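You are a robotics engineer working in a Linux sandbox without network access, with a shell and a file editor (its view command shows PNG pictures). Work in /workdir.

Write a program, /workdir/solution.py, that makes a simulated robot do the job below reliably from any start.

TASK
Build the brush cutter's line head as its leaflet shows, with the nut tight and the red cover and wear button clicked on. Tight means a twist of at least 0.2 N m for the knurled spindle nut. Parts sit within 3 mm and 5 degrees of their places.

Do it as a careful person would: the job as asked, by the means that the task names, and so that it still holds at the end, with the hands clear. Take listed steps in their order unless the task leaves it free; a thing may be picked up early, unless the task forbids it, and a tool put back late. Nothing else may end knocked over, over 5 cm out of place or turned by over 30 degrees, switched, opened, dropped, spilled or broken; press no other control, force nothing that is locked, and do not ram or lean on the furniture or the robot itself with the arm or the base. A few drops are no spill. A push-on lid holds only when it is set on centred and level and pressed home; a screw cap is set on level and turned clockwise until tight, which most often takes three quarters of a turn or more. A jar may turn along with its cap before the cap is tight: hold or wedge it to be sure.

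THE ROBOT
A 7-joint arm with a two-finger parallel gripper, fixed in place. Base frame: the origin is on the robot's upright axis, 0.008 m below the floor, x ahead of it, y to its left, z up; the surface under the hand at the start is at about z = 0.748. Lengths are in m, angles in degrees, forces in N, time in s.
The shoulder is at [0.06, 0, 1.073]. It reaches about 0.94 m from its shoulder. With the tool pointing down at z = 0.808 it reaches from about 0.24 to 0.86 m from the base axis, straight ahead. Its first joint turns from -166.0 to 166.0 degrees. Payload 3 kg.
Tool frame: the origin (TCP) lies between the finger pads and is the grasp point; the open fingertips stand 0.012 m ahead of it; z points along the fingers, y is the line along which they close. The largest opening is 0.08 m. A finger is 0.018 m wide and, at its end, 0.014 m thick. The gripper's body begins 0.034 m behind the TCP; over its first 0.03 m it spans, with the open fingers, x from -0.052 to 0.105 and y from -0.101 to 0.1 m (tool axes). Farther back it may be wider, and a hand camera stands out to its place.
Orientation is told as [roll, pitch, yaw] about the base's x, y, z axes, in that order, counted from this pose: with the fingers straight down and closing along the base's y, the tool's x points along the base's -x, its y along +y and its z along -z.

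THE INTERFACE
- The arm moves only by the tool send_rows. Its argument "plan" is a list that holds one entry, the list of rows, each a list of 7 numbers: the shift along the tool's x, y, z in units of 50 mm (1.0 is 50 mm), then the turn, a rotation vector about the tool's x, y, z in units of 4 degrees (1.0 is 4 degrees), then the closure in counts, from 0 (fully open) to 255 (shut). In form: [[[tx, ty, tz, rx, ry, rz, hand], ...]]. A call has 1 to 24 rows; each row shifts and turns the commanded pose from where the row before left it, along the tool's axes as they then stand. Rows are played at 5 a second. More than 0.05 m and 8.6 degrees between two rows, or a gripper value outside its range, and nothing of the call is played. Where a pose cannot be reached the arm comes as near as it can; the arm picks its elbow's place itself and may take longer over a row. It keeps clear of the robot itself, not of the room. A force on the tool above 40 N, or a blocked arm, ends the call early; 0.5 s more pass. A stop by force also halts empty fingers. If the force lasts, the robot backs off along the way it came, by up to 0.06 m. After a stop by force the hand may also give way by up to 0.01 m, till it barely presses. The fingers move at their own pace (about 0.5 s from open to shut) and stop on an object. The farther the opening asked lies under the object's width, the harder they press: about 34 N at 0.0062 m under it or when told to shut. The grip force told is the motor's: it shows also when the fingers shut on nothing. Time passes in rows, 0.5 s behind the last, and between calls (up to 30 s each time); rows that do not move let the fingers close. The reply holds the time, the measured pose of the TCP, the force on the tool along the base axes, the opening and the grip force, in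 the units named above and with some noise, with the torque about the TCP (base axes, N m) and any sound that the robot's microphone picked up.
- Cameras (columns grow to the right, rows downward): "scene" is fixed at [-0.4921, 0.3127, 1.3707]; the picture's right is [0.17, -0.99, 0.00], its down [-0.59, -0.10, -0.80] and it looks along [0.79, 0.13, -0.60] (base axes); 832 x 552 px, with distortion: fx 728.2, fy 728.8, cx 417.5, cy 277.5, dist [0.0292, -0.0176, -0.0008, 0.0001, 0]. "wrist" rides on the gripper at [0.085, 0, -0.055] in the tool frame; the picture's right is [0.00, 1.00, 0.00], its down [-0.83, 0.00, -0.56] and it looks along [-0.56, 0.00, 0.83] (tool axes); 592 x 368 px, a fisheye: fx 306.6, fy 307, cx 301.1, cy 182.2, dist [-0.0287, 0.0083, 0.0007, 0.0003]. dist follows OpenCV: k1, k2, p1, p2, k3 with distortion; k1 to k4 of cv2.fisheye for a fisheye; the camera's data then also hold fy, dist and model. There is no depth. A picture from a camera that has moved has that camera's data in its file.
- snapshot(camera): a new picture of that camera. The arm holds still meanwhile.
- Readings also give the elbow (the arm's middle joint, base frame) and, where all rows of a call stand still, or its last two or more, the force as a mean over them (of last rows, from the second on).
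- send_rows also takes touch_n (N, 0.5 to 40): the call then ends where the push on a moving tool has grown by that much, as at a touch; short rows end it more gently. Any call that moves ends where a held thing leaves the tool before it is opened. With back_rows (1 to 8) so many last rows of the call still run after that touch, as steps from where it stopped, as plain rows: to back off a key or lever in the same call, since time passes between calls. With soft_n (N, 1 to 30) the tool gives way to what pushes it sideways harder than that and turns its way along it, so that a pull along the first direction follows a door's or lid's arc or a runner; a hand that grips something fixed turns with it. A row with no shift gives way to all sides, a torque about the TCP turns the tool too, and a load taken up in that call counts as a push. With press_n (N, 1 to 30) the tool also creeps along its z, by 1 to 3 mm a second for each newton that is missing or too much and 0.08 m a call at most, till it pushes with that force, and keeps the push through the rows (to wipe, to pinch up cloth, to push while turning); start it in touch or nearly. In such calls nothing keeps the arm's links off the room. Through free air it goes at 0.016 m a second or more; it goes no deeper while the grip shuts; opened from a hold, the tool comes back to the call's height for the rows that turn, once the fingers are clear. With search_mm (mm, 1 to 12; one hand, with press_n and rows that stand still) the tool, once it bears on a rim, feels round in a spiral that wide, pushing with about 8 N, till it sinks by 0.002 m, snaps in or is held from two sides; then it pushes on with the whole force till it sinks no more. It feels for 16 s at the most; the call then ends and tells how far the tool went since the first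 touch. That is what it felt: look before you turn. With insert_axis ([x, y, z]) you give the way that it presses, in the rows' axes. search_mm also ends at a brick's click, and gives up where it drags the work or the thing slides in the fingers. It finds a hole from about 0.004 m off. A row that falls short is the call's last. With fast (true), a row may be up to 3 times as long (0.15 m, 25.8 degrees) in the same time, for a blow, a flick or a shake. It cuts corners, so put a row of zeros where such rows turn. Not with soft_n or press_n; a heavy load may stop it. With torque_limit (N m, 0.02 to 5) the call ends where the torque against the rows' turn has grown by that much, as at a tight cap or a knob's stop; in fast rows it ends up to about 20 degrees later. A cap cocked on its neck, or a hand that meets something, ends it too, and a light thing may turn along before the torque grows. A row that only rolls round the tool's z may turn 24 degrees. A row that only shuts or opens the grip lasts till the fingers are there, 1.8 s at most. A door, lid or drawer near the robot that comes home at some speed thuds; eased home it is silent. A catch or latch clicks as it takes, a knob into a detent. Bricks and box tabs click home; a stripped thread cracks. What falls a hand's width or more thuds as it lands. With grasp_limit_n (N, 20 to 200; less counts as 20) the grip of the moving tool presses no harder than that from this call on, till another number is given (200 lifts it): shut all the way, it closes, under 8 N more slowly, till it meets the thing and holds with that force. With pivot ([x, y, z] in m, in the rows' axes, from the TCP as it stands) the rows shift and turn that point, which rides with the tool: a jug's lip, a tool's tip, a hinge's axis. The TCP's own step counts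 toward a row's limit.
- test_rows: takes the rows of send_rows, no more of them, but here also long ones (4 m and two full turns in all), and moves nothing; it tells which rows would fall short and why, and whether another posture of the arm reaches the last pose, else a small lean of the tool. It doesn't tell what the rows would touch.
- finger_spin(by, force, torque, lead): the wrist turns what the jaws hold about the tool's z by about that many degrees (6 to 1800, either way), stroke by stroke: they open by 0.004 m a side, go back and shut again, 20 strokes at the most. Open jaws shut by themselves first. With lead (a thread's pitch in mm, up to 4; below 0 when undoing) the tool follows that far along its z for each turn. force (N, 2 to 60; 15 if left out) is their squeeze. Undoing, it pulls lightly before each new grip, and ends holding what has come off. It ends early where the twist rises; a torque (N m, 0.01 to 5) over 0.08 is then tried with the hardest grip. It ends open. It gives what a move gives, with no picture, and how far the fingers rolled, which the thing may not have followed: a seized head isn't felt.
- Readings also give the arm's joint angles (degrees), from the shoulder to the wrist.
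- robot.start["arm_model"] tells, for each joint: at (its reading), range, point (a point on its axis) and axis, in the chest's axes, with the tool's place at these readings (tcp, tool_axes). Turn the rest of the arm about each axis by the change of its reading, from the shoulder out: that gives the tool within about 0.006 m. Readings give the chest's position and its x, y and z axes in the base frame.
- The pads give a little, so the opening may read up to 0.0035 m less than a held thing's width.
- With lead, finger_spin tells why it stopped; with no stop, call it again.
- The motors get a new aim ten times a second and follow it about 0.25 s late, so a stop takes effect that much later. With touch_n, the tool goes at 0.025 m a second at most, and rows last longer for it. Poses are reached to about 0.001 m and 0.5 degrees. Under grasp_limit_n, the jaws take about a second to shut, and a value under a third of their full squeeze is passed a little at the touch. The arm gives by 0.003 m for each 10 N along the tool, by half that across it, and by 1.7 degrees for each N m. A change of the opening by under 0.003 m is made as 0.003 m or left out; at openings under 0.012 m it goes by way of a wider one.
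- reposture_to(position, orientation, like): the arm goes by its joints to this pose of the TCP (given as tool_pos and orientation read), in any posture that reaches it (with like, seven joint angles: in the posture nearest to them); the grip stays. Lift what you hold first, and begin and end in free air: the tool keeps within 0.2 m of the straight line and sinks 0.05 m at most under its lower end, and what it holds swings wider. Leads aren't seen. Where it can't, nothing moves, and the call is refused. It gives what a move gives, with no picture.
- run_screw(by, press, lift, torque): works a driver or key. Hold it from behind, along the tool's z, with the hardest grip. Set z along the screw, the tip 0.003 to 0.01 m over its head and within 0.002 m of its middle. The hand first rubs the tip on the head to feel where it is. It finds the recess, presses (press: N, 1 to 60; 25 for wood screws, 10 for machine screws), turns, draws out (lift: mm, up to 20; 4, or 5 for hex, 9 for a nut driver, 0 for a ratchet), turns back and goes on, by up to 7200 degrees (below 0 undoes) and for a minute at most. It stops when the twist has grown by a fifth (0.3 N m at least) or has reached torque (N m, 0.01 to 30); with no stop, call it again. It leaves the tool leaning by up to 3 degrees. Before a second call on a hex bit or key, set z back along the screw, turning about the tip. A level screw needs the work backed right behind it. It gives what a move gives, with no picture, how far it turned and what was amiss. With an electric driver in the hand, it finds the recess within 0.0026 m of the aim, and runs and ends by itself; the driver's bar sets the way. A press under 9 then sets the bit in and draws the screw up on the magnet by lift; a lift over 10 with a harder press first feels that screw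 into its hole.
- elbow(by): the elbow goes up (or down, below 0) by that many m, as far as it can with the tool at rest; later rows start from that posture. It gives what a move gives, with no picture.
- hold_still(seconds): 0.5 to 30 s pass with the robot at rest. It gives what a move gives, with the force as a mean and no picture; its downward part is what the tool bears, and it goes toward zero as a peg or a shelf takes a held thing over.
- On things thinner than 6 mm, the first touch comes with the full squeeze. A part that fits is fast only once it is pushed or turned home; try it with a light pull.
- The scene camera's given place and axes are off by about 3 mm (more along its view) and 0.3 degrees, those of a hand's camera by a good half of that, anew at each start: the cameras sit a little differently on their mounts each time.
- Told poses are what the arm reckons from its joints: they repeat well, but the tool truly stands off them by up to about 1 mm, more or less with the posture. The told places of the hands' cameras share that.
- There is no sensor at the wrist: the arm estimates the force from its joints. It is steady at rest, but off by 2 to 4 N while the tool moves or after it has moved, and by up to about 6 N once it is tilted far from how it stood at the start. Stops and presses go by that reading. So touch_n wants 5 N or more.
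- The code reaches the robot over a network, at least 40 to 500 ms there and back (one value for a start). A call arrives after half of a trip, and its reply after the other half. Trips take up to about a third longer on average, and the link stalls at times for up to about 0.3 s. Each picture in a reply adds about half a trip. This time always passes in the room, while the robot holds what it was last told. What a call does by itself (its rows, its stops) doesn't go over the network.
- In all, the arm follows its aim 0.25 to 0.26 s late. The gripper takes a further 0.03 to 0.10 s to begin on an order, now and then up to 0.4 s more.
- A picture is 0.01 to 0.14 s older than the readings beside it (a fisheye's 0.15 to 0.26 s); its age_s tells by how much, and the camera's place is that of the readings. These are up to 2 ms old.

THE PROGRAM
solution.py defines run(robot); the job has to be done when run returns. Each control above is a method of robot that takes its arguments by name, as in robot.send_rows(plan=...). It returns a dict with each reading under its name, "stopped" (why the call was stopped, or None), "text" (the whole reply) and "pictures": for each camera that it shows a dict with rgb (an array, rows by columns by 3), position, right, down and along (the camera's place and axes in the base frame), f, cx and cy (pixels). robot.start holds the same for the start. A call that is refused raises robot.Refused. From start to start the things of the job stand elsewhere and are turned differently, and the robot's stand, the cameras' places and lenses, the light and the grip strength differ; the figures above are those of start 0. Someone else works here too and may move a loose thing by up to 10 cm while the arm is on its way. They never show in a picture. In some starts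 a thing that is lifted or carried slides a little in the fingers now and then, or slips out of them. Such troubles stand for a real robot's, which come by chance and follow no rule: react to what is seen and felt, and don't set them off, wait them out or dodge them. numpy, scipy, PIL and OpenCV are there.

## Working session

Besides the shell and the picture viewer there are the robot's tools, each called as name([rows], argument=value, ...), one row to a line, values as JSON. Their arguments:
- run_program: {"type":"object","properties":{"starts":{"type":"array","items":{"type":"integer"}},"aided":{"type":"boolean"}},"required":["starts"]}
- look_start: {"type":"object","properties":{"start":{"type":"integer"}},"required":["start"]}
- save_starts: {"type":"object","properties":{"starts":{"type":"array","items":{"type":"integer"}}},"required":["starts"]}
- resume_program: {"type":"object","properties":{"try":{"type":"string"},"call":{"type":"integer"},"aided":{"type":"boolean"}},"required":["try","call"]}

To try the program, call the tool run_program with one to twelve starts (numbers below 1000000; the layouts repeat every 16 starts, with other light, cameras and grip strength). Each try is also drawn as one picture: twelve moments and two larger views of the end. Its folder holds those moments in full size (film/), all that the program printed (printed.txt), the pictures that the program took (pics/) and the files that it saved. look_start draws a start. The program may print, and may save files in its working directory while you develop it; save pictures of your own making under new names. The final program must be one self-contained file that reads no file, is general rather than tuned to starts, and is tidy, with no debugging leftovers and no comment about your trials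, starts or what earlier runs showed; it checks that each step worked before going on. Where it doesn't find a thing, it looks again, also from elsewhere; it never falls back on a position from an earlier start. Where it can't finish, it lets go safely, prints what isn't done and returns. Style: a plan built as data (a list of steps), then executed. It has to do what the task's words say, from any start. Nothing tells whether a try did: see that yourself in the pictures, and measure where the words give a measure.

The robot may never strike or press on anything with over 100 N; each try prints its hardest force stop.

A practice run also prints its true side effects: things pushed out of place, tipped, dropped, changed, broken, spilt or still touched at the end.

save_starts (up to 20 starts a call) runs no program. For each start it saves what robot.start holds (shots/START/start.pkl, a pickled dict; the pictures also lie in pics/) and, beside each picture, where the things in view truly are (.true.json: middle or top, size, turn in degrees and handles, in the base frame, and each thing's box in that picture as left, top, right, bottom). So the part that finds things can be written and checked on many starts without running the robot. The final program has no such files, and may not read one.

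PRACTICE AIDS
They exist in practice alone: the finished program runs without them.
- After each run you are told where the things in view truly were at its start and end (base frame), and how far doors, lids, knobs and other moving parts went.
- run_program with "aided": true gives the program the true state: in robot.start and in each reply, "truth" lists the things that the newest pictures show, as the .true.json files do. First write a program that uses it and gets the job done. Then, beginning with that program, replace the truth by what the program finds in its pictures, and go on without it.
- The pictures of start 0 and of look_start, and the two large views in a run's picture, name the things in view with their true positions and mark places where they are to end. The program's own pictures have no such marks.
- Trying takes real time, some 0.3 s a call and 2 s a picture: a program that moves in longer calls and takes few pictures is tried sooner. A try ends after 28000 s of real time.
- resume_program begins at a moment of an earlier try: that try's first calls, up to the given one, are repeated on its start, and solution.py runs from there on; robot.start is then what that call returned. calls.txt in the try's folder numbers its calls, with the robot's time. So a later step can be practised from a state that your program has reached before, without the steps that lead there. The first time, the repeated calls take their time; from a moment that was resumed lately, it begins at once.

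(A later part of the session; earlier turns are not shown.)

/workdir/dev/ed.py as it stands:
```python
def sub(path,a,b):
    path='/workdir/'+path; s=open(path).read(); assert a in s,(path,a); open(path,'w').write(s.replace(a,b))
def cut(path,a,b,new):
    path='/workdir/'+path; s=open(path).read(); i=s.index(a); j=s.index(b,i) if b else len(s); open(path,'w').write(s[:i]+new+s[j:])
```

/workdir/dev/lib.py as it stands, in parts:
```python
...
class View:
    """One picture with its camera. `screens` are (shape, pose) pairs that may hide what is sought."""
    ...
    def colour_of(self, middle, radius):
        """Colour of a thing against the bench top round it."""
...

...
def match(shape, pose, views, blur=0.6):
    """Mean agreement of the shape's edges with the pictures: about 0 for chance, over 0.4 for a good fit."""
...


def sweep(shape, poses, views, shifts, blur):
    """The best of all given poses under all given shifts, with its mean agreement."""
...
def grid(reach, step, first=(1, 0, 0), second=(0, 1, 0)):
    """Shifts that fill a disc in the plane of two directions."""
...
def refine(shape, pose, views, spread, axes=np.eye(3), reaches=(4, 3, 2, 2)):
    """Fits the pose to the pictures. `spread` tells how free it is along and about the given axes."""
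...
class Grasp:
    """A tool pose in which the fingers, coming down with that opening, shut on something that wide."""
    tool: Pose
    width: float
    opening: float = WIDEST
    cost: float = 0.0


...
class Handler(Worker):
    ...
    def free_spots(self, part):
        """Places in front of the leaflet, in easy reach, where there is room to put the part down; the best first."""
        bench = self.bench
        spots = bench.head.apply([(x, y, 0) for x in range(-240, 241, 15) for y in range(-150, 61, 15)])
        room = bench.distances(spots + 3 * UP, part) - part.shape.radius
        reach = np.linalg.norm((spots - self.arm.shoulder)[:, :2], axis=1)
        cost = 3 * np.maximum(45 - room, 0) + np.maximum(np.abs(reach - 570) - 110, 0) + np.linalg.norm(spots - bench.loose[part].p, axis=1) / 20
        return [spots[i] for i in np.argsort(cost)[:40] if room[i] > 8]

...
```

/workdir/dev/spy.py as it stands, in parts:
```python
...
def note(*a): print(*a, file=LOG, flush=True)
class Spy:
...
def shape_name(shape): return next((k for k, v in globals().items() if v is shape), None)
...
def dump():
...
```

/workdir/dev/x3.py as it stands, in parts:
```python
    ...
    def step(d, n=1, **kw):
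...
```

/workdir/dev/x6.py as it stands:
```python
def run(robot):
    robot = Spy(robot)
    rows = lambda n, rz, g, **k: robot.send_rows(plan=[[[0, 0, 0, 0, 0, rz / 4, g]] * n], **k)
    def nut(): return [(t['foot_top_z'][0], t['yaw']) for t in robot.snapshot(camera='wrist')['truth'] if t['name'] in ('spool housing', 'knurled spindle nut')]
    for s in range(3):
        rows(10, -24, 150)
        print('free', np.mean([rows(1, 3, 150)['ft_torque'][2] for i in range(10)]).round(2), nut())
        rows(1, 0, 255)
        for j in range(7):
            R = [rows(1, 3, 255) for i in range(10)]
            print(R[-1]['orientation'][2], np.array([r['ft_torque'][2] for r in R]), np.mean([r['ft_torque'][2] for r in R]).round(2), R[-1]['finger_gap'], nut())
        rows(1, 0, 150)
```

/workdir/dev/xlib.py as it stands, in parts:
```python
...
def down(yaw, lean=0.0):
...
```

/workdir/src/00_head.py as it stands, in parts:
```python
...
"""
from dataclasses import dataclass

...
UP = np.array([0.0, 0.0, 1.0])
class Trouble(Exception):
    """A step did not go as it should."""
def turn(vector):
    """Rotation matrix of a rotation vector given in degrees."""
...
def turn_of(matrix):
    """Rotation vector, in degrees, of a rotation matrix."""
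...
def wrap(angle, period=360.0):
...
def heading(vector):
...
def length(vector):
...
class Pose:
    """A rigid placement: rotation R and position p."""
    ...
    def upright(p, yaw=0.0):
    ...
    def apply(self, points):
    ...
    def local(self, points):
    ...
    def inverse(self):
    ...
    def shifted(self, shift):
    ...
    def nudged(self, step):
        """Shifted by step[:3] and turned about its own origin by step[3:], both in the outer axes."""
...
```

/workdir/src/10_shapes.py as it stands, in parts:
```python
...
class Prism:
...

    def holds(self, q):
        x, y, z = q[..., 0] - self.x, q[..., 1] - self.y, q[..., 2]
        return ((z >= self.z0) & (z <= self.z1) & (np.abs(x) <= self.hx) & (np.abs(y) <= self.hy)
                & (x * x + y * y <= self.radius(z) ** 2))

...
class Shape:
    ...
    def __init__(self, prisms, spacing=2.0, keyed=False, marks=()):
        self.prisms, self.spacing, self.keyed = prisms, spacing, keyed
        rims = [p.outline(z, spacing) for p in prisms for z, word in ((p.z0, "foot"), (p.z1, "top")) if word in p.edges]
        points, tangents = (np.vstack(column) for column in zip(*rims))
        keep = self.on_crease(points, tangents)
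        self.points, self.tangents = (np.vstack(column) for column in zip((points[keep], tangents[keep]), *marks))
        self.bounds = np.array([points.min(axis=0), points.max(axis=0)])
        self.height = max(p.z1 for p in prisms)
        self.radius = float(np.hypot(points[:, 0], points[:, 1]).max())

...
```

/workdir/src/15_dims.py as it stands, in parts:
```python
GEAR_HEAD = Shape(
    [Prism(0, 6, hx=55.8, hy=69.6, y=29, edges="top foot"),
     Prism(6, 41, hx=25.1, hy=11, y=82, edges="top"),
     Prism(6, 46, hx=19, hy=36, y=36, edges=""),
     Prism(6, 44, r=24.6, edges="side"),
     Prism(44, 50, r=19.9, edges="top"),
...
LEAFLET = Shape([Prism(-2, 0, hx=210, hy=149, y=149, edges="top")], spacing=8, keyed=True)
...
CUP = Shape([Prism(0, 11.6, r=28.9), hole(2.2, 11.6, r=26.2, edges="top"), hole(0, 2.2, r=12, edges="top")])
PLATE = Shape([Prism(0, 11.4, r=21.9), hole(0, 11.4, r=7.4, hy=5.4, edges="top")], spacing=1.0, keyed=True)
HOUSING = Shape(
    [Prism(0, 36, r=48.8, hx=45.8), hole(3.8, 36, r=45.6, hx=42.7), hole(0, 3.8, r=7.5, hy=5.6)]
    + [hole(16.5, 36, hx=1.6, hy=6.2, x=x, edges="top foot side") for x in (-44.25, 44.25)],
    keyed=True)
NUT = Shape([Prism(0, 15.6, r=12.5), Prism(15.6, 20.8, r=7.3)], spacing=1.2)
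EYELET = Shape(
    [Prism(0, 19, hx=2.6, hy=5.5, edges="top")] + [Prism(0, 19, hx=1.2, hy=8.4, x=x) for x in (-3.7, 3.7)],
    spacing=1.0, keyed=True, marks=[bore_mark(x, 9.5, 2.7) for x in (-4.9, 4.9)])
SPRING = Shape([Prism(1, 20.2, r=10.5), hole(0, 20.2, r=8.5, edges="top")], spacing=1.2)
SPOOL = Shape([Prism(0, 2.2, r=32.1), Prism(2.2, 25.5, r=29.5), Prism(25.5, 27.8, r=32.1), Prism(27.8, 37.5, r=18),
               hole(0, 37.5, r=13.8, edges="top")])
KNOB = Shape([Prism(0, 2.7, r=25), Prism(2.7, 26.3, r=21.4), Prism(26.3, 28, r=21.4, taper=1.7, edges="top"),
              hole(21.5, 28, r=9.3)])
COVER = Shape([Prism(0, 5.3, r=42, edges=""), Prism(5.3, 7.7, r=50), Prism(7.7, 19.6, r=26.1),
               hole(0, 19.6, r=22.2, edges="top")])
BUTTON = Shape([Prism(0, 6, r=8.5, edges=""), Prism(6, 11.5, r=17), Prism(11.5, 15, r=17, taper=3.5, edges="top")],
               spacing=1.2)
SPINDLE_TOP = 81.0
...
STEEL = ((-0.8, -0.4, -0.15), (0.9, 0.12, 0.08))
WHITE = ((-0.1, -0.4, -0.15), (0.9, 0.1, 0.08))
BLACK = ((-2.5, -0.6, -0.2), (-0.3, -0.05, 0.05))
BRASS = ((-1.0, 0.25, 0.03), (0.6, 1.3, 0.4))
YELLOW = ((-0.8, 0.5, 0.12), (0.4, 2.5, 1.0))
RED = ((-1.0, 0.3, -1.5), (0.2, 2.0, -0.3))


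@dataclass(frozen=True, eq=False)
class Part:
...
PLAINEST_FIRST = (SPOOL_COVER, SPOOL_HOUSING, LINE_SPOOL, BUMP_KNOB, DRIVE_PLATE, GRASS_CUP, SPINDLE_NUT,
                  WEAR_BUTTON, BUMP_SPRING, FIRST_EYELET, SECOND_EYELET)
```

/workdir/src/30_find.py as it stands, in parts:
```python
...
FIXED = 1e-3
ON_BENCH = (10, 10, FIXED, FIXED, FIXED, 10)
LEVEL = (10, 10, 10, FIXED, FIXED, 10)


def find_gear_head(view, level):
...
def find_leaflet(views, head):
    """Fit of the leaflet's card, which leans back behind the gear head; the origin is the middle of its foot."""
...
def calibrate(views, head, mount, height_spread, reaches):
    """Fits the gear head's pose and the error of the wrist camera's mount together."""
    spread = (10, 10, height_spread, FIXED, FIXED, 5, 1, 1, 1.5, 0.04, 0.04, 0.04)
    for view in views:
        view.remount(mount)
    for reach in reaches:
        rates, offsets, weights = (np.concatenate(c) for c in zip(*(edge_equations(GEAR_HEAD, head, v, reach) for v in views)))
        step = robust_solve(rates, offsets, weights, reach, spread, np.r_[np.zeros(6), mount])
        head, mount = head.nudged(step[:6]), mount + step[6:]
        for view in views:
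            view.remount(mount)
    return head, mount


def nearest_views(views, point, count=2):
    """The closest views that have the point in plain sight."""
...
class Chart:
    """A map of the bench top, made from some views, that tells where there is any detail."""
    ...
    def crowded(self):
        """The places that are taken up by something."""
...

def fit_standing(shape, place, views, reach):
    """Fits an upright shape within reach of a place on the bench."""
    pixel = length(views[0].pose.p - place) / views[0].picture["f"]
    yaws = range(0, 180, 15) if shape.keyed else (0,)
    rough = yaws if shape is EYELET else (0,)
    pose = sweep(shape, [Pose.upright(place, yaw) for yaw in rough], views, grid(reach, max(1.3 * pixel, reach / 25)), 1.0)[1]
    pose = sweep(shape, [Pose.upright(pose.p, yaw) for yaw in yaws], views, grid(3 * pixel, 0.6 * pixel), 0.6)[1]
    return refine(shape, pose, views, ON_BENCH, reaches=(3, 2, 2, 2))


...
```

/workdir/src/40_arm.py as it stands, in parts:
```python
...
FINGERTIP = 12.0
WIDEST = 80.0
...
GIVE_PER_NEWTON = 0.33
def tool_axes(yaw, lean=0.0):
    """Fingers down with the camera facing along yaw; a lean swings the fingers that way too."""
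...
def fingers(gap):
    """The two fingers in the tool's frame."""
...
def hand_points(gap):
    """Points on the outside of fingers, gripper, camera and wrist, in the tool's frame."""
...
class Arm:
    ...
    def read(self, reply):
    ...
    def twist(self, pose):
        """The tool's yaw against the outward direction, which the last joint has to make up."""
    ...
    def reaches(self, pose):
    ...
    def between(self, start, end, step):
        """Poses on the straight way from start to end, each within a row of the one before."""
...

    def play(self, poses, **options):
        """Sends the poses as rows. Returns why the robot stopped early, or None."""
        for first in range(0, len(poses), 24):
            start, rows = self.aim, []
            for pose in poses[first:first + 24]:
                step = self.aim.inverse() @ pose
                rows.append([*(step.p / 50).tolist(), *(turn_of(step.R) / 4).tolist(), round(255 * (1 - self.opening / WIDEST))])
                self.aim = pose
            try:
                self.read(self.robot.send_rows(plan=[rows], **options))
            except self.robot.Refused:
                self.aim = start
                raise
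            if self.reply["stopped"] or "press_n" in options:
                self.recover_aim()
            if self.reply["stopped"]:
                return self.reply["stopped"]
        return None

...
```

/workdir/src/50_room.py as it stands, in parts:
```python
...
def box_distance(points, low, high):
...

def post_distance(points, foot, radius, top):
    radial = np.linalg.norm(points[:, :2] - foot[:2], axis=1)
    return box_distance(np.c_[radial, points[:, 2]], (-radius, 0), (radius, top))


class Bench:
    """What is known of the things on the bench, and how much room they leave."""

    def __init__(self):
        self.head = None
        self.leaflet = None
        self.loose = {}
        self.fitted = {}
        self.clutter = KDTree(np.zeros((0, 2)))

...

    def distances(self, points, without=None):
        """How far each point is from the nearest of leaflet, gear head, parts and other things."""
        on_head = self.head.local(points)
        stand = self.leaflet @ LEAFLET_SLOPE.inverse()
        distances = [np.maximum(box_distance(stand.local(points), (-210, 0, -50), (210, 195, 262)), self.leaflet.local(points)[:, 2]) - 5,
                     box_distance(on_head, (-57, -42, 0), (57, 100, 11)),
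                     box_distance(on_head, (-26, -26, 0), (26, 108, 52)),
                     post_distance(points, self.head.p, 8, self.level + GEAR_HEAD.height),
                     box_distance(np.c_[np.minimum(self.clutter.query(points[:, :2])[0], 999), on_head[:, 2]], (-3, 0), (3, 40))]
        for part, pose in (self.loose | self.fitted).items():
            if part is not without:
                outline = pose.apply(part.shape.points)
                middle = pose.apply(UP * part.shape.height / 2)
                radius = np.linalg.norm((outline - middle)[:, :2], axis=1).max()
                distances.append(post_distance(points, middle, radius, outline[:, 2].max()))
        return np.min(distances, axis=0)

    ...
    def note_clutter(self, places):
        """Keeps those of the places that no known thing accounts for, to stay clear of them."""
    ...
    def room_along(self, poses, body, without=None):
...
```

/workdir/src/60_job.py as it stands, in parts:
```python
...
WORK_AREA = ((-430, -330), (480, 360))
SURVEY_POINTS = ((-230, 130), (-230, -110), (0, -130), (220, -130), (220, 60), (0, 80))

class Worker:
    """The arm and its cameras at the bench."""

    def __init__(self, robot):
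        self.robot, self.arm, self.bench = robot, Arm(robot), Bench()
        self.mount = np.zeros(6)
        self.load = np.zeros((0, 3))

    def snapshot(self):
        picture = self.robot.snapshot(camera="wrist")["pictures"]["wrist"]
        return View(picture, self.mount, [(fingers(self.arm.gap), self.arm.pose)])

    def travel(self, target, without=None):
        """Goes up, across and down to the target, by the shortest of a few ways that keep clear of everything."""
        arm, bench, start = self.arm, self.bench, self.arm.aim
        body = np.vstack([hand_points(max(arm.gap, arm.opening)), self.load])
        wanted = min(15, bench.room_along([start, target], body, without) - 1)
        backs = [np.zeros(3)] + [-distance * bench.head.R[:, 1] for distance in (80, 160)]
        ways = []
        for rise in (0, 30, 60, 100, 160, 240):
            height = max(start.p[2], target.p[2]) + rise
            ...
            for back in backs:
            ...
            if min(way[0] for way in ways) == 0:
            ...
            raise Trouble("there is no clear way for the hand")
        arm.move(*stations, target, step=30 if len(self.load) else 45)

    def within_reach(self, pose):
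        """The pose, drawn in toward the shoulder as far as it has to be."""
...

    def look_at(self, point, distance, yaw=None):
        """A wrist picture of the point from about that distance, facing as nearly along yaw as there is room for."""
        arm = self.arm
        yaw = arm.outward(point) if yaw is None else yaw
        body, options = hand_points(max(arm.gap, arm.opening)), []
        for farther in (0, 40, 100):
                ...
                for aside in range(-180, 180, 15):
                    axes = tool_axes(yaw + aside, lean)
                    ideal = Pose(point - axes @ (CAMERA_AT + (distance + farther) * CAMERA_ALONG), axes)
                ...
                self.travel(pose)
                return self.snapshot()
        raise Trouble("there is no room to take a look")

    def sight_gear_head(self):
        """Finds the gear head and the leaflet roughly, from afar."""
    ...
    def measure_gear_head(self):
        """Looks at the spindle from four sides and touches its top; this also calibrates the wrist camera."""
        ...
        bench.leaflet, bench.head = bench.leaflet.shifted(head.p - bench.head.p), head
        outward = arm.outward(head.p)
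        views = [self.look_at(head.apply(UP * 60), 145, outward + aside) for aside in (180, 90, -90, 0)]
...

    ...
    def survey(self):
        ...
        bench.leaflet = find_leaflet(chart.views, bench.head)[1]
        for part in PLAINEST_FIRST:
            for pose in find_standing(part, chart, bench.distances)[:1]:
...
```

```bash
cd /workdir/dev; python3 - <<'E'
from ed import *
# ---- shapes and parts
sub('src/10_shapes.py','''    def holds(self, q):
        inside = np''','''    def middle(self, pose):
        return pose.apply(UP * self.height / 2)

    def lowest(self, pose):
        return float(pose.apply(self.rims)[:, 2].min())

    def resting(self, place, axes):
        """The pose in which the shape, turned that way, has its middle over the place and touches its level."""
        turned = Pose(R=axes)
        return turned.shifted(place - (*self.middle(turned)[:2], self.lowest(turned)))

    def holds(self, q):
        inside = np''')
sub('src/10_shapes.py','''        self.bounds = np''','''        self.rims = points
        self.bounds = np''')
cut('src/15_dims.py','@dataclass(frozen','PLAINEST_FIRST','''ON_SIDE, ON_END, UPSIDE_DOWN = (0, 90, 0), (90, 0, 0), (0, 180, 0)


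@dataclass(frozen=True, eq=False)
class Part:
    """A loose part. The fingers take it where it is `width` wide, with their tips `tips` above its foot.

    `tipped` lists, as rotation vectors, how it may lie after a fall.
    """
    name: str
    shape: Shape
    colour: tuple
    width: float
    tips: float
    tipped: tuple
    least_match: float = 0.45


GRASS_CUP = Part("grass cup", CUP, STEEL, 57, 2, (UPSIDE_DOWN, ON_SIDE))
DRIVE_PLATE = Part("drive plate", PLATE, BRASS, 43.5, 5, (ON_SIDE,), 0.55)
SPOOL_HOUSING = Part("spool housing", HOUSING, BLACK, 4, 16, (UPSIDE_DOWN, ON_END))
SPINDLE_NUT = Part("spindle nut", NUT, BLACK, 25, 6, (UPSIDE_DOWN, ON_SIDE, (0, 135, 0)))
FIRST_EYELET = Part("first eyelet", EYELET, STEEL, 10, 4, (ON_SIDE, ON_END), 0.36)
SECOND_EYELET = Part("second eyelet", EYELET, STEEL, 10, 4, (ON_SIDE, ON_END), 0.36)
BUMP_SPRING = Part("bump spring", SPRING, STEEL, 21.5, 5, (ON_SIDE,), 0.36)
LINE_SPOOL = Part("line spool", SPOOL, WHITE, 35.5, 29.5, (UPSIDE_DOWN, ON_SIDE))
BUMP_KNOB = Part("bump knob", KNOB, YELLOW, 42.5, 10, (UPSIDE_DOWN, (0, 99, 0)))
SPOOL_COVER = Part("spool cover", COVER, RED, 53, 9.3, (UPSIDE_DOWN,))
WEAR_BUTTON = Part("wear button", BUTTON, STEEL, 33, 4, (UPSIDE_DOWN, ON_SIDE))
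''')
sub('src/15_dims.py','(0.2, 2.0, -0.3))\n\n\n','(0.2, 2.0, -0.3))\n\n')
# ---- finding
f='src/30_find.py'
sub(f,'0.04, 0.04, 0.04','0.1, 0.1, 0.1')
sub(f,'''LEVEL = (10, 10, 10, FIXED, FIXED, 10)
''','''LEVEL = (10, 10, 10, FIXED, FIXED, 10)
FREE = (10, 10, 10, 10, 10, 10)
''')
cut(f,'def fit_standing',None,'''def fit_resting(shape, lie, place, views, reach):
    """Fits a shape that lies as the rotation vector says, in any direction, within reach of a place."""
    pixel = length(views[0].pose.p - place) / views[0].picture["f"]
    yaws = range(0, 180, 15) if shape is EYELET or lie[1] % 180 == lie[0] == 0 else range(0, 360, 15)
    plainly_round = shape is not EYELET and len(yaws) == 12
    for guesses, shifts, blur in (((0,) if plainly_round else yaws, grid(reach, max(1.3 * pixel, reach / 22)), 1.0),
                                  ((0,) if plainly_round and not shape.keyed else yaws, grid(3 * pixel, 0.6 * pixel), 0.6)):
        pose = sweep(shape, [shape.resting(place, turn(UP * yaw) @ turn(lie)) for yaw in guesses], views, shifts, blur)[1]
        place = np.array([*shape.middle(pose)[:2], place[2]])
    return refine(shape, pose, views, ON_BENCH, reaches=(3, 2, 2, 2))


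def has_colour(part, pose, view):
    colour = view.colour_of(pose.apply(0.6 * part.shape.height * UP), part.shape.radius)
    return bool(np.all((colour > part.colour[0]) & (colour < part.colour[1])))


def find_part(part, lies, chart, room):
    """Fits of the part at the chart's spots, as (score, pose), the likeliest first."""
    fits, shape = [], part.shape
    for place, strength in chart.spots(shape.radius, room)[:16]:
        views = nearest_views(chart.views, place + 10 * UP)
        if views:
            poses = [fit_resting(shape, lie, place, views, 0.9 * shape.radius + 2) for lie in lies]
            score, pose = max(((match(shape, pose, views), pose) for pose in poses), key=lambda fit: fit[0])
            if room(shape.middle(pose)[None])[0] > 0.5 * shape.radius - 2 and (pose.tilt > 1 or has_colour(part, pose, views[0])):
                fits.append((score * (strength if shape.radius < 12 else 1), pose))
    return sorted((fit for fit in fits if fit[0] > 0.25 * part.least_match), key=lambda fit: -fit[0])


def fit_near(shape, pose, views, shifts, spread, turns):
    """Fits a shape that lies as the pose says, but for one of the shifts and, if that would show, of the turns."""
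    turns = turns if shape.keyed or 10 < pose.tilt < 170 else (0,)
    guesses = [pose.nudged(np.r_[0, 0, 0, UP * yaw]) for yaw in turns]
    guesses = [guess.shifted(shape.middle(pose) - shape.middle(guess)) for guess in guesses]
    pose = refine(shape, sweep(shape, guesses, views, shifts, 1.0)[1], views, spread)
    return match(shape, pose, views), pose


def stacked(shifts, heights):
    return np.vstack([shifts + height * UP for height in heights])


''')
# ---- arm
f='src/40_arm.py'
cut(f,'    def play(self',None,'''    def rows(self, poses):
        steps = [a.inverse() @ b for a, b in zip([self.aim, *poses], poses)]
        closure = round(255 * (1 - self.opening / WIDEST))
        return [[*(step.p / 50).tolist(), *(turn_of(step.R) / 4).tolist(), closure] for step in steps]

    def way(self, stations, step):
        return [pose for a, b in zip([self.aim, *stations], stations) for pose in self.between(a, b, step)]

    def can_follow(self, *stations):
        """Asks the robot whether its joints allow the way through these poses."""
        poses = self.way(stations, 60)
        return "fall short" not in self.robot.test_rows(plan=[self.rows(poses[::-1 - len(poses) // 24][::-1])])["text"]

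    def play(self, poses, **options):
        """Sends the poses as rows. Returns why the robot stopped early, or None."""
        for first in range(0, len(poses), 24):
            batch = poses[first:first + 24]
            self.read(self.robot.send_rows(plan=[self.rows(batch)], **options))
            self.aim, stopped = batch[-1], self.reply["stopped"]
            if stopped or "press_n" in options:
                self.recover_aim()
            if stopped and "left the tool" in stopped:
                raise Trouble("it slipped out of the fingers")
            if stopped:
                return stopped
        return None

    def recover_aim(self):
        """Works out the commanded pose after a call that changed it by itself."""
        if "now the measured one" in self.reply["text"]:
            self.aim = self.pose
            return
        near = length((self.aim.p - self.pose.p)[:2]) < 1.2
        level = self.pose.p[2] - GIVE_PER_NEWTON * max(self.force[2] - 2, 0)
        aligned = length(turn_of(self.aim.R.T @ self.pose.R)) < 2
        self.aim = Pose([*(self.aim if near else self.pose).p[:2], level], (self.aim if aligned else self.pose).R)

    def move(self, *stations, step=45.0):
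        """Moves through free air by way of the given poses. Returns whether it got there."""
        poses = self.way(stations, step)
        stopped = self.play(poses + poses[-1:])
        miss = np.r_[self.pose.p - self.aim.p, turn_of(self.pose.R @ self.aim.R.T)]
        self.aim = self.aim.nudged(miss * (0.3 if length(miss) < 1.5 else 1))
        if stopped:
            raise Trouble(f"the arm was {stopped}")
        return length(miss) < 3

    def feel(self, shift, force=6.0, step=1.5):
        """Moves straight until the tool meets something. Returns whether it did."""
        poses = self.between(self.aim, self.aim.shifted(shift), step)
        return bool(self.play(poses[:-24], touch_n=force) or self.play(poses[-24:], touch_n=force))

    def roll(self, angle, step=24.0):
        """Turns the tool about its own axis, clockwise as seen along the fingers."""
        count = int(np.ceil(abs(angle) / step))
        if self.play([self.aim @ Pose(R=turn(UP * angle * k / count)) for k in range(1, count + 1)]):
            raise Trouble("the hand was stopped as it turned")

    def open_to(self, opening):
        self.opening = float(np.clip(opening, 0, WIDEST))
        self.play([self.aim])


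''')
# ---- bench
f='src/50_room.py'
cut(f,'def post_distance','class Bench','''def ring_distance(points, middle, inner, outer, top):
    radial = np.linalg.norm(points[:, :2] - middle[:2], axis=1)
    return box_distance(np.c_[radial, points[:, 2]], (inner, 0), (outer, top))


def part_distance(points, shape, pose):
    """Distances to the upright cylinder round a part; the standing housing counts as hollow."""
    outline, middle = pose.apply(shape.rims), shape.middle(pose)
    radius, top = np.linalg.norm((outline - middle)[:, :2], axis=1).max(), outline[:, 2].max()
    if shape is HOUSING and pose.tilt < 5:
        return np.minimum(ring_distance(points, middle, radius - 3, radius, top), ring_distance(points, middle, -radius, radius, pose.p[2]))
    return ring_distance(points, middle, -radius, radius, top)


''')
sub(f,'post_distance(points, self.head.p, 8,','ring_distance(points, self.head.p, -8, 8,')
cut(f,'        for part, pose in (self.loose','        return np.min','''        distances += [part_distance(points, shape, pose) for shape, pose in self.parts(without)]
''')
sub(f,'''    def distances(self''','''    def parts(self, without=None):
        return [(part.shape, pose) for part, pose in (self.loose | self.fitted).items() if part is not without]

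    def screens(self, without=None):
        """What may hide a part from the camera."""
        return [(GEAR_HEAD, self.head), (LEAFLET, self.leaflet), *self.parts(without)]

    def distances(self''')
# ---- looking
f='src/60_job.py'
sub(f,'class Worker:','class Scout:')
sub(f,'''    def snapshot(self):
''','''    def snapshot(self, screens=()):
''')
sub(f,'self.arm.pose)])','self.arm.pose), *screens])')
sub(f,'def look_at(self, point, distance, yaw=None):','def look_at(self, point, distance, yaw=0.0, screens=()):')
sub(f,'facing as nearly along yaw as there is room for."""','facing as nearly by yaw off outward as there is room for."""')
sub(f,'''        yaw = arm.outward(point) if yaw is None else yaw
''','')
sub(f,'tool_axes(yaw + aside, lean)','tool_axes(arm.outward(point) + yaw + aside, lean)')
sub(f,'''                return self.snapshot()''','''                return self.snapshot(screens)''')
sub(f,'        arm.move(*stations, target','        return arm.move(*stations, target')
cut(f,'        outward = arm.outward(head.p)',None,'''        views = [view] + [self.look_at(head.apply(UP * 60), 145, yaw) for yaw in (180, 90, -90, 0)]
        head, mount = calibrate(views, head, self.mount, 10, (14, 12, 10, 8, 6, 4, 3, 2, 2))
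        outward = arm.outward(head.p)
        arm.opening = 0
        arm.move(Pose(head.apply(UP * (SPINDLE_TOP + FINGERTIP + 14)), tool_axes(outward)))
        if not arm.feel(-24 * UP, step=1):
            raise Trouble("the spindle's top was not felt")
        rise = arm.pose.p[2] - FINGERTIP - SPINDLE_TOP - head.p[2]
        head = head.shifted(rise * UP)
        mount[:3] += rise * UP @ view.told.R
        arm.move(arm.aim.shifted(10 * UP))
        arm.open_to(WIDEST)
        for yaw in (-90, 0, 180, 90):
            arm.move(Pose(head.apply(UP * SPINDLE_TOP), tool_axes(outward + yaw)))
            views.append(self.snapshot())
        head, mount = calibrate(views, head, mount, FIXED, (6, 4, 3, 2, 2, 2))
        if min(match(GEAR_HEAD, head, [view]) for view in views) < 0.3:
            raise Trouble("the views of the gear head do not agree")
        bench.head, self.mount = head, mount

    def chart_bench(self):
        """Looks over the whole work area."""
        bench = self.bench
        views = [self.look_at(bench.head.apply((x, y, 0)), 290, screens=bench.screens()) for x, y in SURVEY_POINTS]
        return Chart(views, bench.head, *WORK_AREA)

    def chart_around(self, point):
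        """Looks over the bench round a point, from three sides."""
        place = np.array([*point[:2], self.bench.level])
        views = [self.look_at(place, 270, yaw, self.bench.screens()) for yaw in (-70, 70, 0)]
        return Chart(views, Pose(place), (-170, -170), (170, 170))

    def survey(self):
        """Finds the parts on the bench, and whatever else stands there."""
        bench, chart = self.bench, self.chart_bench()
        bench.leaflet = find_leaflet([View(view.picture, self.mount, view.screens[:2]) for view in chart.views], bench.head)[1]
        for part in PLAINEST_FIRST:
            self.identify(part, chart, [STANDING])
        bench.note_clutter(chart.crowded())

    def identify(self, part, chart, lies):
        """Picks the part out on the chart, with a closer look where there is doubt. Returns whether it is there."""
        for score, pose in find_part(part, lies, chart, self.bench.distances)[:4]:
            if score < 0.5 or pose.tilt > 1 or part.shape is EYELET:
                score, pose = self.examine(part, part.shape.middle(pose), lies)
            if score > part.least_match:
                self.bench.loose[part] = pose
                return True
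        return False

    def examine(self, part, point, lies):
        """How the part would best fit what lies at the point, seen closely from two sides."""
        shape, place = part.shape, np.array([*point[:2], self.bench.level])
        views = [self.look_at(point, 130 + shape.radius, yaw, self.bench.screens()) for yaw in (-40, 40)]
        poses = [fit_resting(shape, lie, place, views, 10) for lie in lies]
        return max(((match(shape, pose, views), pose) for pose in poses), key=lambda fit: fit[0])

    def search_for(self, part):
        """Finds a part that is not where it was: round its last known place first, then all over the bench."""
        lies, last = [STANDING, *part.tipped], self.bench.last_seen.get(part)
        if not (last is not None and self.identify(part, self.chart_around(last), lies) or self.identify(part, self.chart_bench(), lies)):
            raise Trouble("it is nowhere to be seen")


''')
sub('src/15_dims.py','ON_SIDE, ON_END, UPSIDE_DOWN = ','STANDING, ON_SIDE, ON_END, UPSIDE_DOWN = (0, 0, 0), ')
sub('src/50_room.py','''        self.clutter = KDTree(np.zeros''','''        self.last_seen = {}
        self.clutter = KDTree(np.zeros''')
E
cd ..; cat > src/70_hand.py <<'E'
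# ---------------------------------------------------------------- taking and carrying

HOVER = 55.0
LEANS = (0, -12, 12, -24, 24, -34, -44)
FARTHEST_LEANS = (25, -50)


@dataclass
class Grasp:
    """A tool pose in which the fingers, coming down with that opening, shut on something that wide."""
    tool: Pose
    width: float
    lean: float = 0.0
    opening: float = WIDEST
    cost: float = np.inf


def grasps(part, pose, lean):
    """The ways to shut the fingers on the part as it lies, with the tool at that lean."""
    shape, a = part.shape, np.radians(abs(lean))
    over_tips = FINGERTIP * np.cos(a) + 9 * np.sin(a)
    if pose.tilt < 30 and shape is HOUSING:
        return [Grasp(pose @ Pose.upright((0, 0, 0), side + by) @ Pose((0, 47.2, part.tips + over_tips), tool_axes(yaw, lean)), part.width, lean)
                for side in (0, 180) for by in range(-45, 46, 15) for yaw in (0, 180)]
    if pose.tilt < 30:
        ways = [(yaw, part.width if yaw % 180 else 17) for yaw in range(0, 360, 90)] if shape is EYELET else [
            (yaw, part.width) for yaw in range(0, 360, 10)]
        return [Grasp(pose @ Pose(UP * (part.tips + over_tips), tool_axes(yaw, lean)), width, lean) for yaw, width in ways]
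    if shape is EYELET:
        ways = [(heading(axis) + side, width) for axis, width in zip(pose.R.T, (10, 17, 19)) if abs(axis[2]) < 0.5 for side in (-90, 90)]
    else:
        width = part.width if shape is KNOB else 2 * shape.radius
        ways = [(heading(pose.R[:, 2]) + yaw, width) for yaw in range(0, 360, 180 if pose.tilt < 165 else 10) if width < WIDEST]
    point = pose.apply(0.6 * shape.height * UP)
    point[2] = max(point[2] + 3, shape.lowest(pose) + 1.5 + over_tips)
    return [Grasp(Pose(point, tool_axes(yaw, lean)), width, lean) for yaw, width in ways]


def righted(pose, grasp):
    """The part's axes once the tool that holds it has swung over from its one farthest lean to the other."""
    return turn(grasp.tool.R[:, 1] * (2 * grasp.lean - sum(FARTHEST_LEANS))) @ pose.R


def ranked(options):
    """The options that are possible at all, the cheapest first."""
    return sorted((option for option in options if np.isfinite(option.cost)), key=lambda option: option.cost)


def least_cost(options):
    return options[0].cost if options else np.inf


@dataclass
class Hold:
    """A part in the fingers, with its pose in the tool's frame and the offset at which the camera sees it there."""
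    part: Part
    pose: Pose
    bias: np.ndarray


class Handler(Scout):
    """Picks parts up, keeps track of how they sit in the fingers, and puts them down."""

    def __init__(self, robot):
        super().__init__(robot)
        self.hold = None

    def rated(self, grasp, without=None, plays=(16, 10, 6)):
        """The grasp with its best opening and its cost, which is infinite where the hand cannot come down to it."""
        arm, tool, options = self.arm, grasp.tool, [replace(grasp, cost=np.inf)]
        way = [tool, tool.shifted(20 * UP), self.within_reach(tool.shifted(HOVER * UP))]
        if all(arm.reaches(pose) for pose in way):
            for play in plays:
                opening = min(grasp.width + play, WIDEST)
                room = self.bench.room_along(way, hand_points(opening), without)
                cost = abs(arm.twist(tool)) / 10 + abs(grasp.lean) + 2 * max(0, 15 - room) + 1.2 * (plays[0] - play)
                options.append(replace(grasp, opening=opening, cost=cost if room > 2 else np.inf))
                if room > 15:
                    break
        return min(options, key=lambda option: option.cost)

    def seatings(self, part, held, seat):
        """Tool poses, at hovering height over the seat, from which the part held that way can go down on it."""
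        tools = [seat.shifted(HOVER * UP) @ Pose.upright((0, 0, 0), yaw) @ held.inverse() for yaw in range(0, 360, 180 if part.shape.keyed else 10)]
        return ranked(self.rated(Grasp(tool, part.width), part, plays=(6,)) for tool in tools)

    def useful_grasps(self, part, pose, seat):
        """Grasps with which a standing part can be fitted, or a tipped one can be turned toward upright."""
        if pose.tilt > 30:
            return ranked(self.rated(grasp, part) for lean in FARTHEST_LEANS for grasp in grasps(part, pose, lean)
                          if Pose(R=righted(pose, grasp)).tilt < max(pose.tilt - 60, 25))
        options = ranked(self.rated(grasp, part) for grasp in grasps(part, pose, 0) if grasp.width == part.width and pose.tilt < 3)
        for grasp in options if part.shape.keyed else ():
            grasp.cost += 2 * least_cost(self.seatings(part, grasp.tool.inverse() @ pose, seat))
        return ranked(options)

    def first_in_reach(self, options):
        return next((grasp for grasp in options[:12] if self.arm.can_follow(grasp.tool.shifted(20 * UP), grasp.tool)), None)

    def fetch(self, part, seat):
        """Takes the part as its fitting needs; if it cannot be taken so, it is first moved or stood up."""
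        for _ in range(8):
            if part not in self.bench.loose:
                self.search_for(part)
            pose = self.bench.loose[part]
            useful = self.first_in_reach(self.useful_grasps(part, pose, seat))
            grasp = useful or self.first_in_reach(ranked(self.rated(g, part) for lean in LEANS for g in grasps(part, pose, lean)))
            if not grasp:
                raise Trouble("the fingers cannot get at it")
            if not self.take(part, grasp):
                continue
            if pose.tilt > 30:
                self.put_down(righted(pose, grasp) if useful else pose.R, seat)
            elif useful:
                return
            else:
                self.put_down(np.eye(3), seat)
        raise Trouble("it could not be taken the right way")

    def take(self, part, grasp):
        """Picks the part up. Returns False if a last look shows that the grasp has to be planned anew."""
        arm, bench, shape = self.arm, self.bench, part.shape
        planned = bench.loose[part]
        arm.opening = WIDEST
        self.travel(self.within_reach(grasp.tool.shifted(HOVER * UP)))
        score, pose = fit_near(shape, planned, [self.snapshot(bench.screens(part))], grid(8, 0.5), ON_BENCH, range(-90, 90, 6))
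        bench.loose[part], bench.last_seen[part] = pose, planned.p
        if score < part.least_match:
            del bench.loose[part]
            return False
        if length(pose.p - planned.p) > 4 or length(turn_of(pose.R @ planned.R.T)) > 10:
            return False
        tool = pose @ planned.inverse() @ grasp.tool
        clear = pose.apply(shape.rims)[:, 2].max() + FINGERTIP + 8 - tool.p[2]
        arm.opening = grasp.opening
        if not arm.move(tool.shifted(clear * UP)) or arm.feel(-clear * UP, force=7, step=3):
            raise Trouble("the fingers did not get round it")
        arm.open_to(0)
        if abs(arm.gap - grasp.width) > (2.5 if pose.tilt < 30 else 6):
            raise Trouble("the fingers did not get hold of it")
        view = self.snapshot(bench.screens(part))
        held = arm.pose.inverse() @ pose
        if shape is not HOUSING:
            held.p[1] -= shape.middle(held)[1]
        self.hold = Hold(part, held, np.zeros(6))
        self.hold.bias = self.slip_in(view)
        self.load = held.apply(shape.rims[::4])
        del bench.loose[part]
        arm.move(arm.aim.shifted(max(clear, 20) * UP), step=10)
        return True

    def slip_in(self, view):
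        """How far the picture shows the held part from where it should be, as a nudge in the tool's axes."""
        tool, held, shape = self.arm.pose, self.hold.pose, self.hold.part.shape
        pose = sweep(shape, [tool @ held], [view], stacked(grid(0.7, 0.35), np.arange(-12, 2, 0.3)), 1.0)[1]
        pose = refine(shape, pose, [view], (0.1, 1, 3, FIXED, 0.3, FIXED), tool.R)
        seen = tool.inverse() @ pose
        match(shape, pose, [view])
        return np.r_[seen.p - held.p, turn_of(seen.R @ held.R.T)] - self.hold.bias

    def check_hold(self):
        """Looks whether the part has slid in the fingers, and allows for it."""
        slip = self.slip_in(self.snapshot())
        if abs(slip[2]) > 0.7:
            self.hold.pose = self.hold.pose.nudged(slip)

    def free_spots(self, part):
        """Places in front of the leaflet, in easy reach, where there is room to put the part down; the best first."""
        bench = self.bench
        spots = bench.head.apply([(x, y, 0) for x in range(-240, 241, 20) for y in range(-140, 61, 20)])
        room = bench.distances(spots + 3 * UP) - part.shape.radius
        reach = np.linalg.norm((spots - self.arm.shoulder)[:, :2], axis=1)
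        cost = 3 * np.maximum(45 - room, 0) + np.maximum(np.abs(reach - 570) - 110, 0) + np.linalg.norm(spots - self.arm.pose.p, axis=1) / 20
        return [spots[i] for i in np.argsort(cost)[:60] if room[i] > 8]

    def put_down(self, axes, seat=None):
        """Puts the held part on a free spot, tilted as the axes say; with a seat, so that it can be taken usefully."""
        arm, part = self.arm, self.hold.part
        shape, to_tool = part.shape, self.hold.pose.inverse()
        for spot in self.free_spots(part):
            poses = [shape.resting(spot, turn(UP * yaw) @ axes) for yaw in range(0, 360, 20)]
            options = ranked(self.rated(Grasp(pose @ to_tool, arm.gap)) for pose in poses)
            for option in options if seat and (shape is EYELET or axes[2, 2] < 0.8) else ():
                option.cost += least_cost(self.useful_grasps(part, settled(part, option.tool @ self.hold.pose), seat))
            release = self.first_in_reach(ranked(options))
            if release:
                break
        else:
            raise Trouble("there is no room to put it down")
        pose = release.tool @ self.hold.pose
        self.travel(release.tool.shifted(18 * UP))
        arm.feel(-23 * UP, force=5, step=1)
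        self.let_go(release.opening, 30)
        self.bench.loose[part] = settled(part, pose)

    def let_go(self, opening, rise):
        self.arm.open_to(opening)
        self.hold, self.load = None, np.zeros((0, 3))
        self.arm.move(self.within_reach(self.arm.aim.shifted(rise * UP)), step=15)


def settled(part, pose):
    """How a part comes to rest when it is let go in that pose."""
    shape, axes = part.shape, pose.R
    tilt = min((Pose(R=turn(lie)).tilt for lie in (STANDING, *part.tipped)), key=lambda tilt: abs(tilt - pose.tilt))
    hinge = np.cross(UP, axes[:, 2])
    return shape.resting(np.array([*shape.middle(pose)[:2], shape.lowest(pose)]), turn(hinge * (tilt - pose.tilt) / max(length(hinge), 1e-9)) @ axes)


E
cat > src/80_fit.py <<'E'
# ---------------------------------------------------------------- fitting

THREAD_PITCH = 1.25
STROKE = 240.0
TIGHT = 0.2


@dataclass(frozen=True)
class Step:
    """One picture of the leaflet: a part, and the height of its foot over the bench once it is fitted.

    The part first meets the work with its foot at `entry`. In the fingers it may stop up to `slack` over
    its seat; `fasten`, if any, then brings it home.
    """
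    part: Part
    height: float
    entry: float
    slack: float
    fasten: object = None
    aside: float = 0.0


class Fitter(Handler):
    """Carries out the steps of the plan."""

    def carry_out(self, step):
        """Fits the step's part, starting over after a mishap."""
        for tries_left in reversed(range(6)):
            try:
                seat = self.seat_of(step)
                self.fetch(step.part, seat)
                self.set_on(step, seat)
                if step.fasten:
                    step.fasten(self, seat)
                self.let_go(step.part.width + 7, 45)
                self.inspect(step.part, seat)
                return
            except Trouble as trouble:
                print(f"{step.part.name}: {trouble}")
                self.free_hand()
                if not tries_left:
                    raise

    def seat_of(self, step):
        """The eyelets' seats go with the housing, which has some play on the spindle."""
        base = self.bench.fitted[SPOOL_HOUSING] if step.aside else self.bench.head
        return Pose([*base.apply((step.aside, 0, 0))[:2], self.bench.level + step.height], base.R)

    def height_over(self, seat):
        return (self.arm.pose @ self.hold.pose).p[2] - seat.p[2]

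    def over_seat(self, step, seat, height):
        options = self.seatings(step.part, self.hold.pose, seat)
        if not options:
            raise Trouble("it sits in the fingers so that it cannot be fitted")
        return options[0].tool.shifted((height - HOVER) * UP)

    def set_on(self, step, seat):
        """Lowers the held part on its seat; where it lands on a rim, the hand feels round for the way in."""
        arm, lead = self.arm, step.entry - step.height
        self.travel(self.over_seat(step, seat, lead + 18))
        self.check_hold()
        arm.move(self.over_seat(step, seat, lead + 4))
        arm.feel(-(lead + 8) * UP)
        for _ in range(2):
            if self.height_over(seat) > step.slack:
                arm.play([arm.aim] * 2, press_n=9, search_mm=4)
        if self.height_over(seat) > step.slack:
            raise Trouble("it does not go down on its seat")

    def screw_down(self, seat):
        """Runs the nut down the stud, stroke by stroke, until the wrist feels that it is tight."""
        arm = self.arm
        strokes = int(np.ceil(self.height_over(seat) / THREAD_PITCH * 360 / STROKE))
        level, lowest = arm.pose.p[2] - 0.8, arm.pose.p[2] - self.height_over(seat)
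        axis = (arm.pose @ self.hold.pose).p[:2]
        for stroke in range(strokes + 6):
            arm.open_to(SPINDLE_NUT.width + 7)
            arm.roll(arm.twist(arm.aim) - STROKE / 2 - 20)
            arm.move(Pose([*axis, max(level, lowest)], tool_axes(arm.outward(seat.p) + STROKE / 2 + 20)))
            if stroke >= strokes and self.greatest_twist() > TIGHT:
                return
            arm.open_to(0)
            arm.roll(arm.twist(arm.aim) + STROKE / 2 - 20)
            level -= THREAD_PITCH * STROKE / 360
        raise Trouble("it does not get tight")

    def greatest_twist(self):
        """Turns slowly, first with open fingers and then gripping. Returns the most twist that gripping added, in N m."""
        arm, twists = self.arm, []
        for count in range(34):
            if count == 12:
                arm.open_to(0)
            arm.roll(2)
            twists.append(arm.reply["ft_torque"][2])
        return np.convolve(twists[12:], np.ones(4) / 4, "valid").max() - np.mean(twists[2:12])

    def press_home(self, seat):
        """Presses straight down until the part clicks."""
        arm = self.arm
        arm.play([arm.aim] * 15, press_n=30)
        clicked = "click" in arm.reply["text"]
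        arm.move(arm.pose)
        return clicked

    def push_home(self, seat):
        """Lets go of the button and presses it in with the shut fingers."""
        arm = self.arm
        self.let_go(WEAR_BUTTON.width + 8, 22)
        arm.open_to(0)
        arm.feel(-20 * UP)
        self.press_home(seat)
        arm.move(arm.aim.shifted(10 * UP))

    def inspect(self, part, seat):
        """Looks from two sides whether the part sits on its seat."""
        bench, shape = self.bench, part.shape
        self.arm.opening = WIDEST
        views = [self.look_at(shape.middle(seat), 150, yaw, bench.screens(part)) for yaw in (45, -45)]
        score, pose = fit_near(shape, seat, views, stacked(grid(3, 0.5), range(-2, 16)), LEVEL, range(-12, 13, 2))
        bench.fitted[part] = Pose([*pose.p[:2], seat.p[2]], pose.R)
        note('INSPECT', part.name, round(score, 2), seat.local(pose.p), round(wrap(pose.yaw - seat.yaw), 1))

    def free_hand(self):
        """Puts down what the fingers still hold, and lifts them clear."""
        arm, hold = self.arm, self.hold
        if hold:
            self.bench.last_seen[hold.part] = arm.pose.p
        if hold and arm.opening == 0 and arm.gap > 2:
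            try:
                arm.move(self.within_reach(arm.aim.shifted(45 * UP)), step=10)
                self.put_down(settled(hold.part, arm.pose @ hold.pose).R)
                return
            except Trouble as trouble:
                print(f"{hold.part.name}: {trouble}")
        self.let_go(arm.gap + 6, 45)


PLAN = [
    Step(GRASS_CUP, height=50, entry=81, slack=1.7),
    Step(DRIVE_PLATE, height=53, entry=81, slack=10),
    Step(SPOOL_HOUSING, height=65, entry=81, slack=2),
    Step(SPINDLE_NUT, height=69, entry=101, slack=9.8, fasten=Fitter.screw_down),
    Step(FIRST_EYELET, height=82, entry=101, slack=5, aside=-44.25),
    Step(SECOND_EYELET, height=82, entry=101, slack=5, aside=44.25),
    Step(BUMP_SPRING, height=85, entry=101, slack=2.5),
    Step(LINE_SPOOL, height=69, entry=107, slack=3),
    Step(BUMP_KNOB, height=97, entry=107, slack=3),
    Step(SPOOL_COVER, height=96, entry=125, slack=6, fasten=Fitter.press_home),
    Step(WEAR_BUTTON, height=119, entry=125, slack=7, fasten=Fitter.push_home),
]


def run(robot):
    fitter, to_do = Fitter(robot), list(PLAN)
    try:
        fitter.sight_gear_head()
        fitter.measure_gear_head()
        fitter.survey()
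        while to_do:
            fitter.carry_out(to_do[0])
            to_do.pop(0)
        print("The line head is built.")
    except (Trouble, robot.Refused) as trouble:
        print(f"Stopped: {trouble}. Not fitted: {', '.join(step.part.name for step in to_do)}.")
    fitter.free_hand()
E
sed -i 's/^from dataclasses import dataclass/from dataclasses import dataclass, replace/' src/00_head.py
cat > dev/x7.py <<'E'
TN = dict(CUP='grass cup', PLATE='drive plate', HOUSING='spool housing', EYELET='line eyelet', SPRING='bump spring', SPOOL='wound line spool', KNOB='bump knob', NUT='knurled spindle nut', COVER='spool cover', BUTTON='wear button')
def true_of(w, part, near):
    T = [t for t in (getattr(w.robot, 'truth', None) or []) if t['name'] == TN[shape_name(part.shape)]]
    return min(T, key=lambda t: length(np.array(t['centre']) * 1000 - near), default=None)
def hook(cls, name, after=None, before=None):
    f = getattr(cls, name)
    def g(s, *a, **k):
        if before: before(s, *a, **k)
        r = f(s, *a, **k)
        if after: after(s, r, *a, **k)
        return r
    setattr(cls, name, g)
def _slip(s, r, view):
    h = s.hold; m = h.part.shape.middle(s.arm.pose @ h.pose); t = true_of(s, h.part, m)
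    note('  slip' if h.bias.any() else '  bias', view.picture['k'], '%.2f' % FITS[-1]['score'], r, 'true', t and ((np.array(t['centre']) * 1000 - m) @ s.arm.pose.R).round(1), t and t['tilt'])
hook(Handler, 'slip_in', _slip)
hook(Handler, 'take', before=lambda s, p, g: note('TAKE', p.name, s.bench.head.local(s.bench.loose[p].p).round(), 'tilt %.0f lean %.0f twist %.0f w %.0f cost %.0f' % (s.bench.loose[p].tilt, g.lean, s.arm.twist(g.tool), g.width, g.cost)))
hook(Scout, 'examine', lambda s, r, p, pt, l: note('EXAMINE', p.name, s.robot.k, s.bench.head.local(pt).round(), '%.2f tilt %.0f' % (r[0], r[1].tilt)))
hook(Scout, 'search_for', before=lambda s, p: note('SEARCH', p.name))
hook(Scout, 'measure_gear_head', lambda s, r: note('head', s.bench.head.p, round(s.bench.head.yaw, 1), s.mount))
hook(Fitter, 'height_over', lambda s, r, seat: note('  over %.1f' % r, seat.local((s.arm.pose @ s.hold.pose).p)[:2]))
hook(Fitter, 'greatest_twist', lambda s, r: note('  twist %.2f' % r))
hook(Fitter, 'free_hand', before=lambda s: note('FREE', traceback.format_exc().strip().split('\n')[-1]))
_run = run
def run(robot):
    try: _run(Spy(robot))
    except Exception: note(traceback.format_exc()); print('CRASH')
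    dump()
E
cat > lg.sh <<'E'
# brief log of a run
sed -n '/^head/,$p' /workdir/runs/$1/log.txt | grep -v -E '^#[0-9]+ [0-9]+s  plan=[0-9]+ (touch_n=[0-9.]+ )?\[.* g [0-9.]+ [0-9]+( stopped in row [0-9]+: touch)?$' | grep -v -E '^#[0-9]+ (pic|test_rows.*every row is in reach)' | cut -c1-420
E
sh mk.sh dev/x7.py
```

```text
(no output)
```

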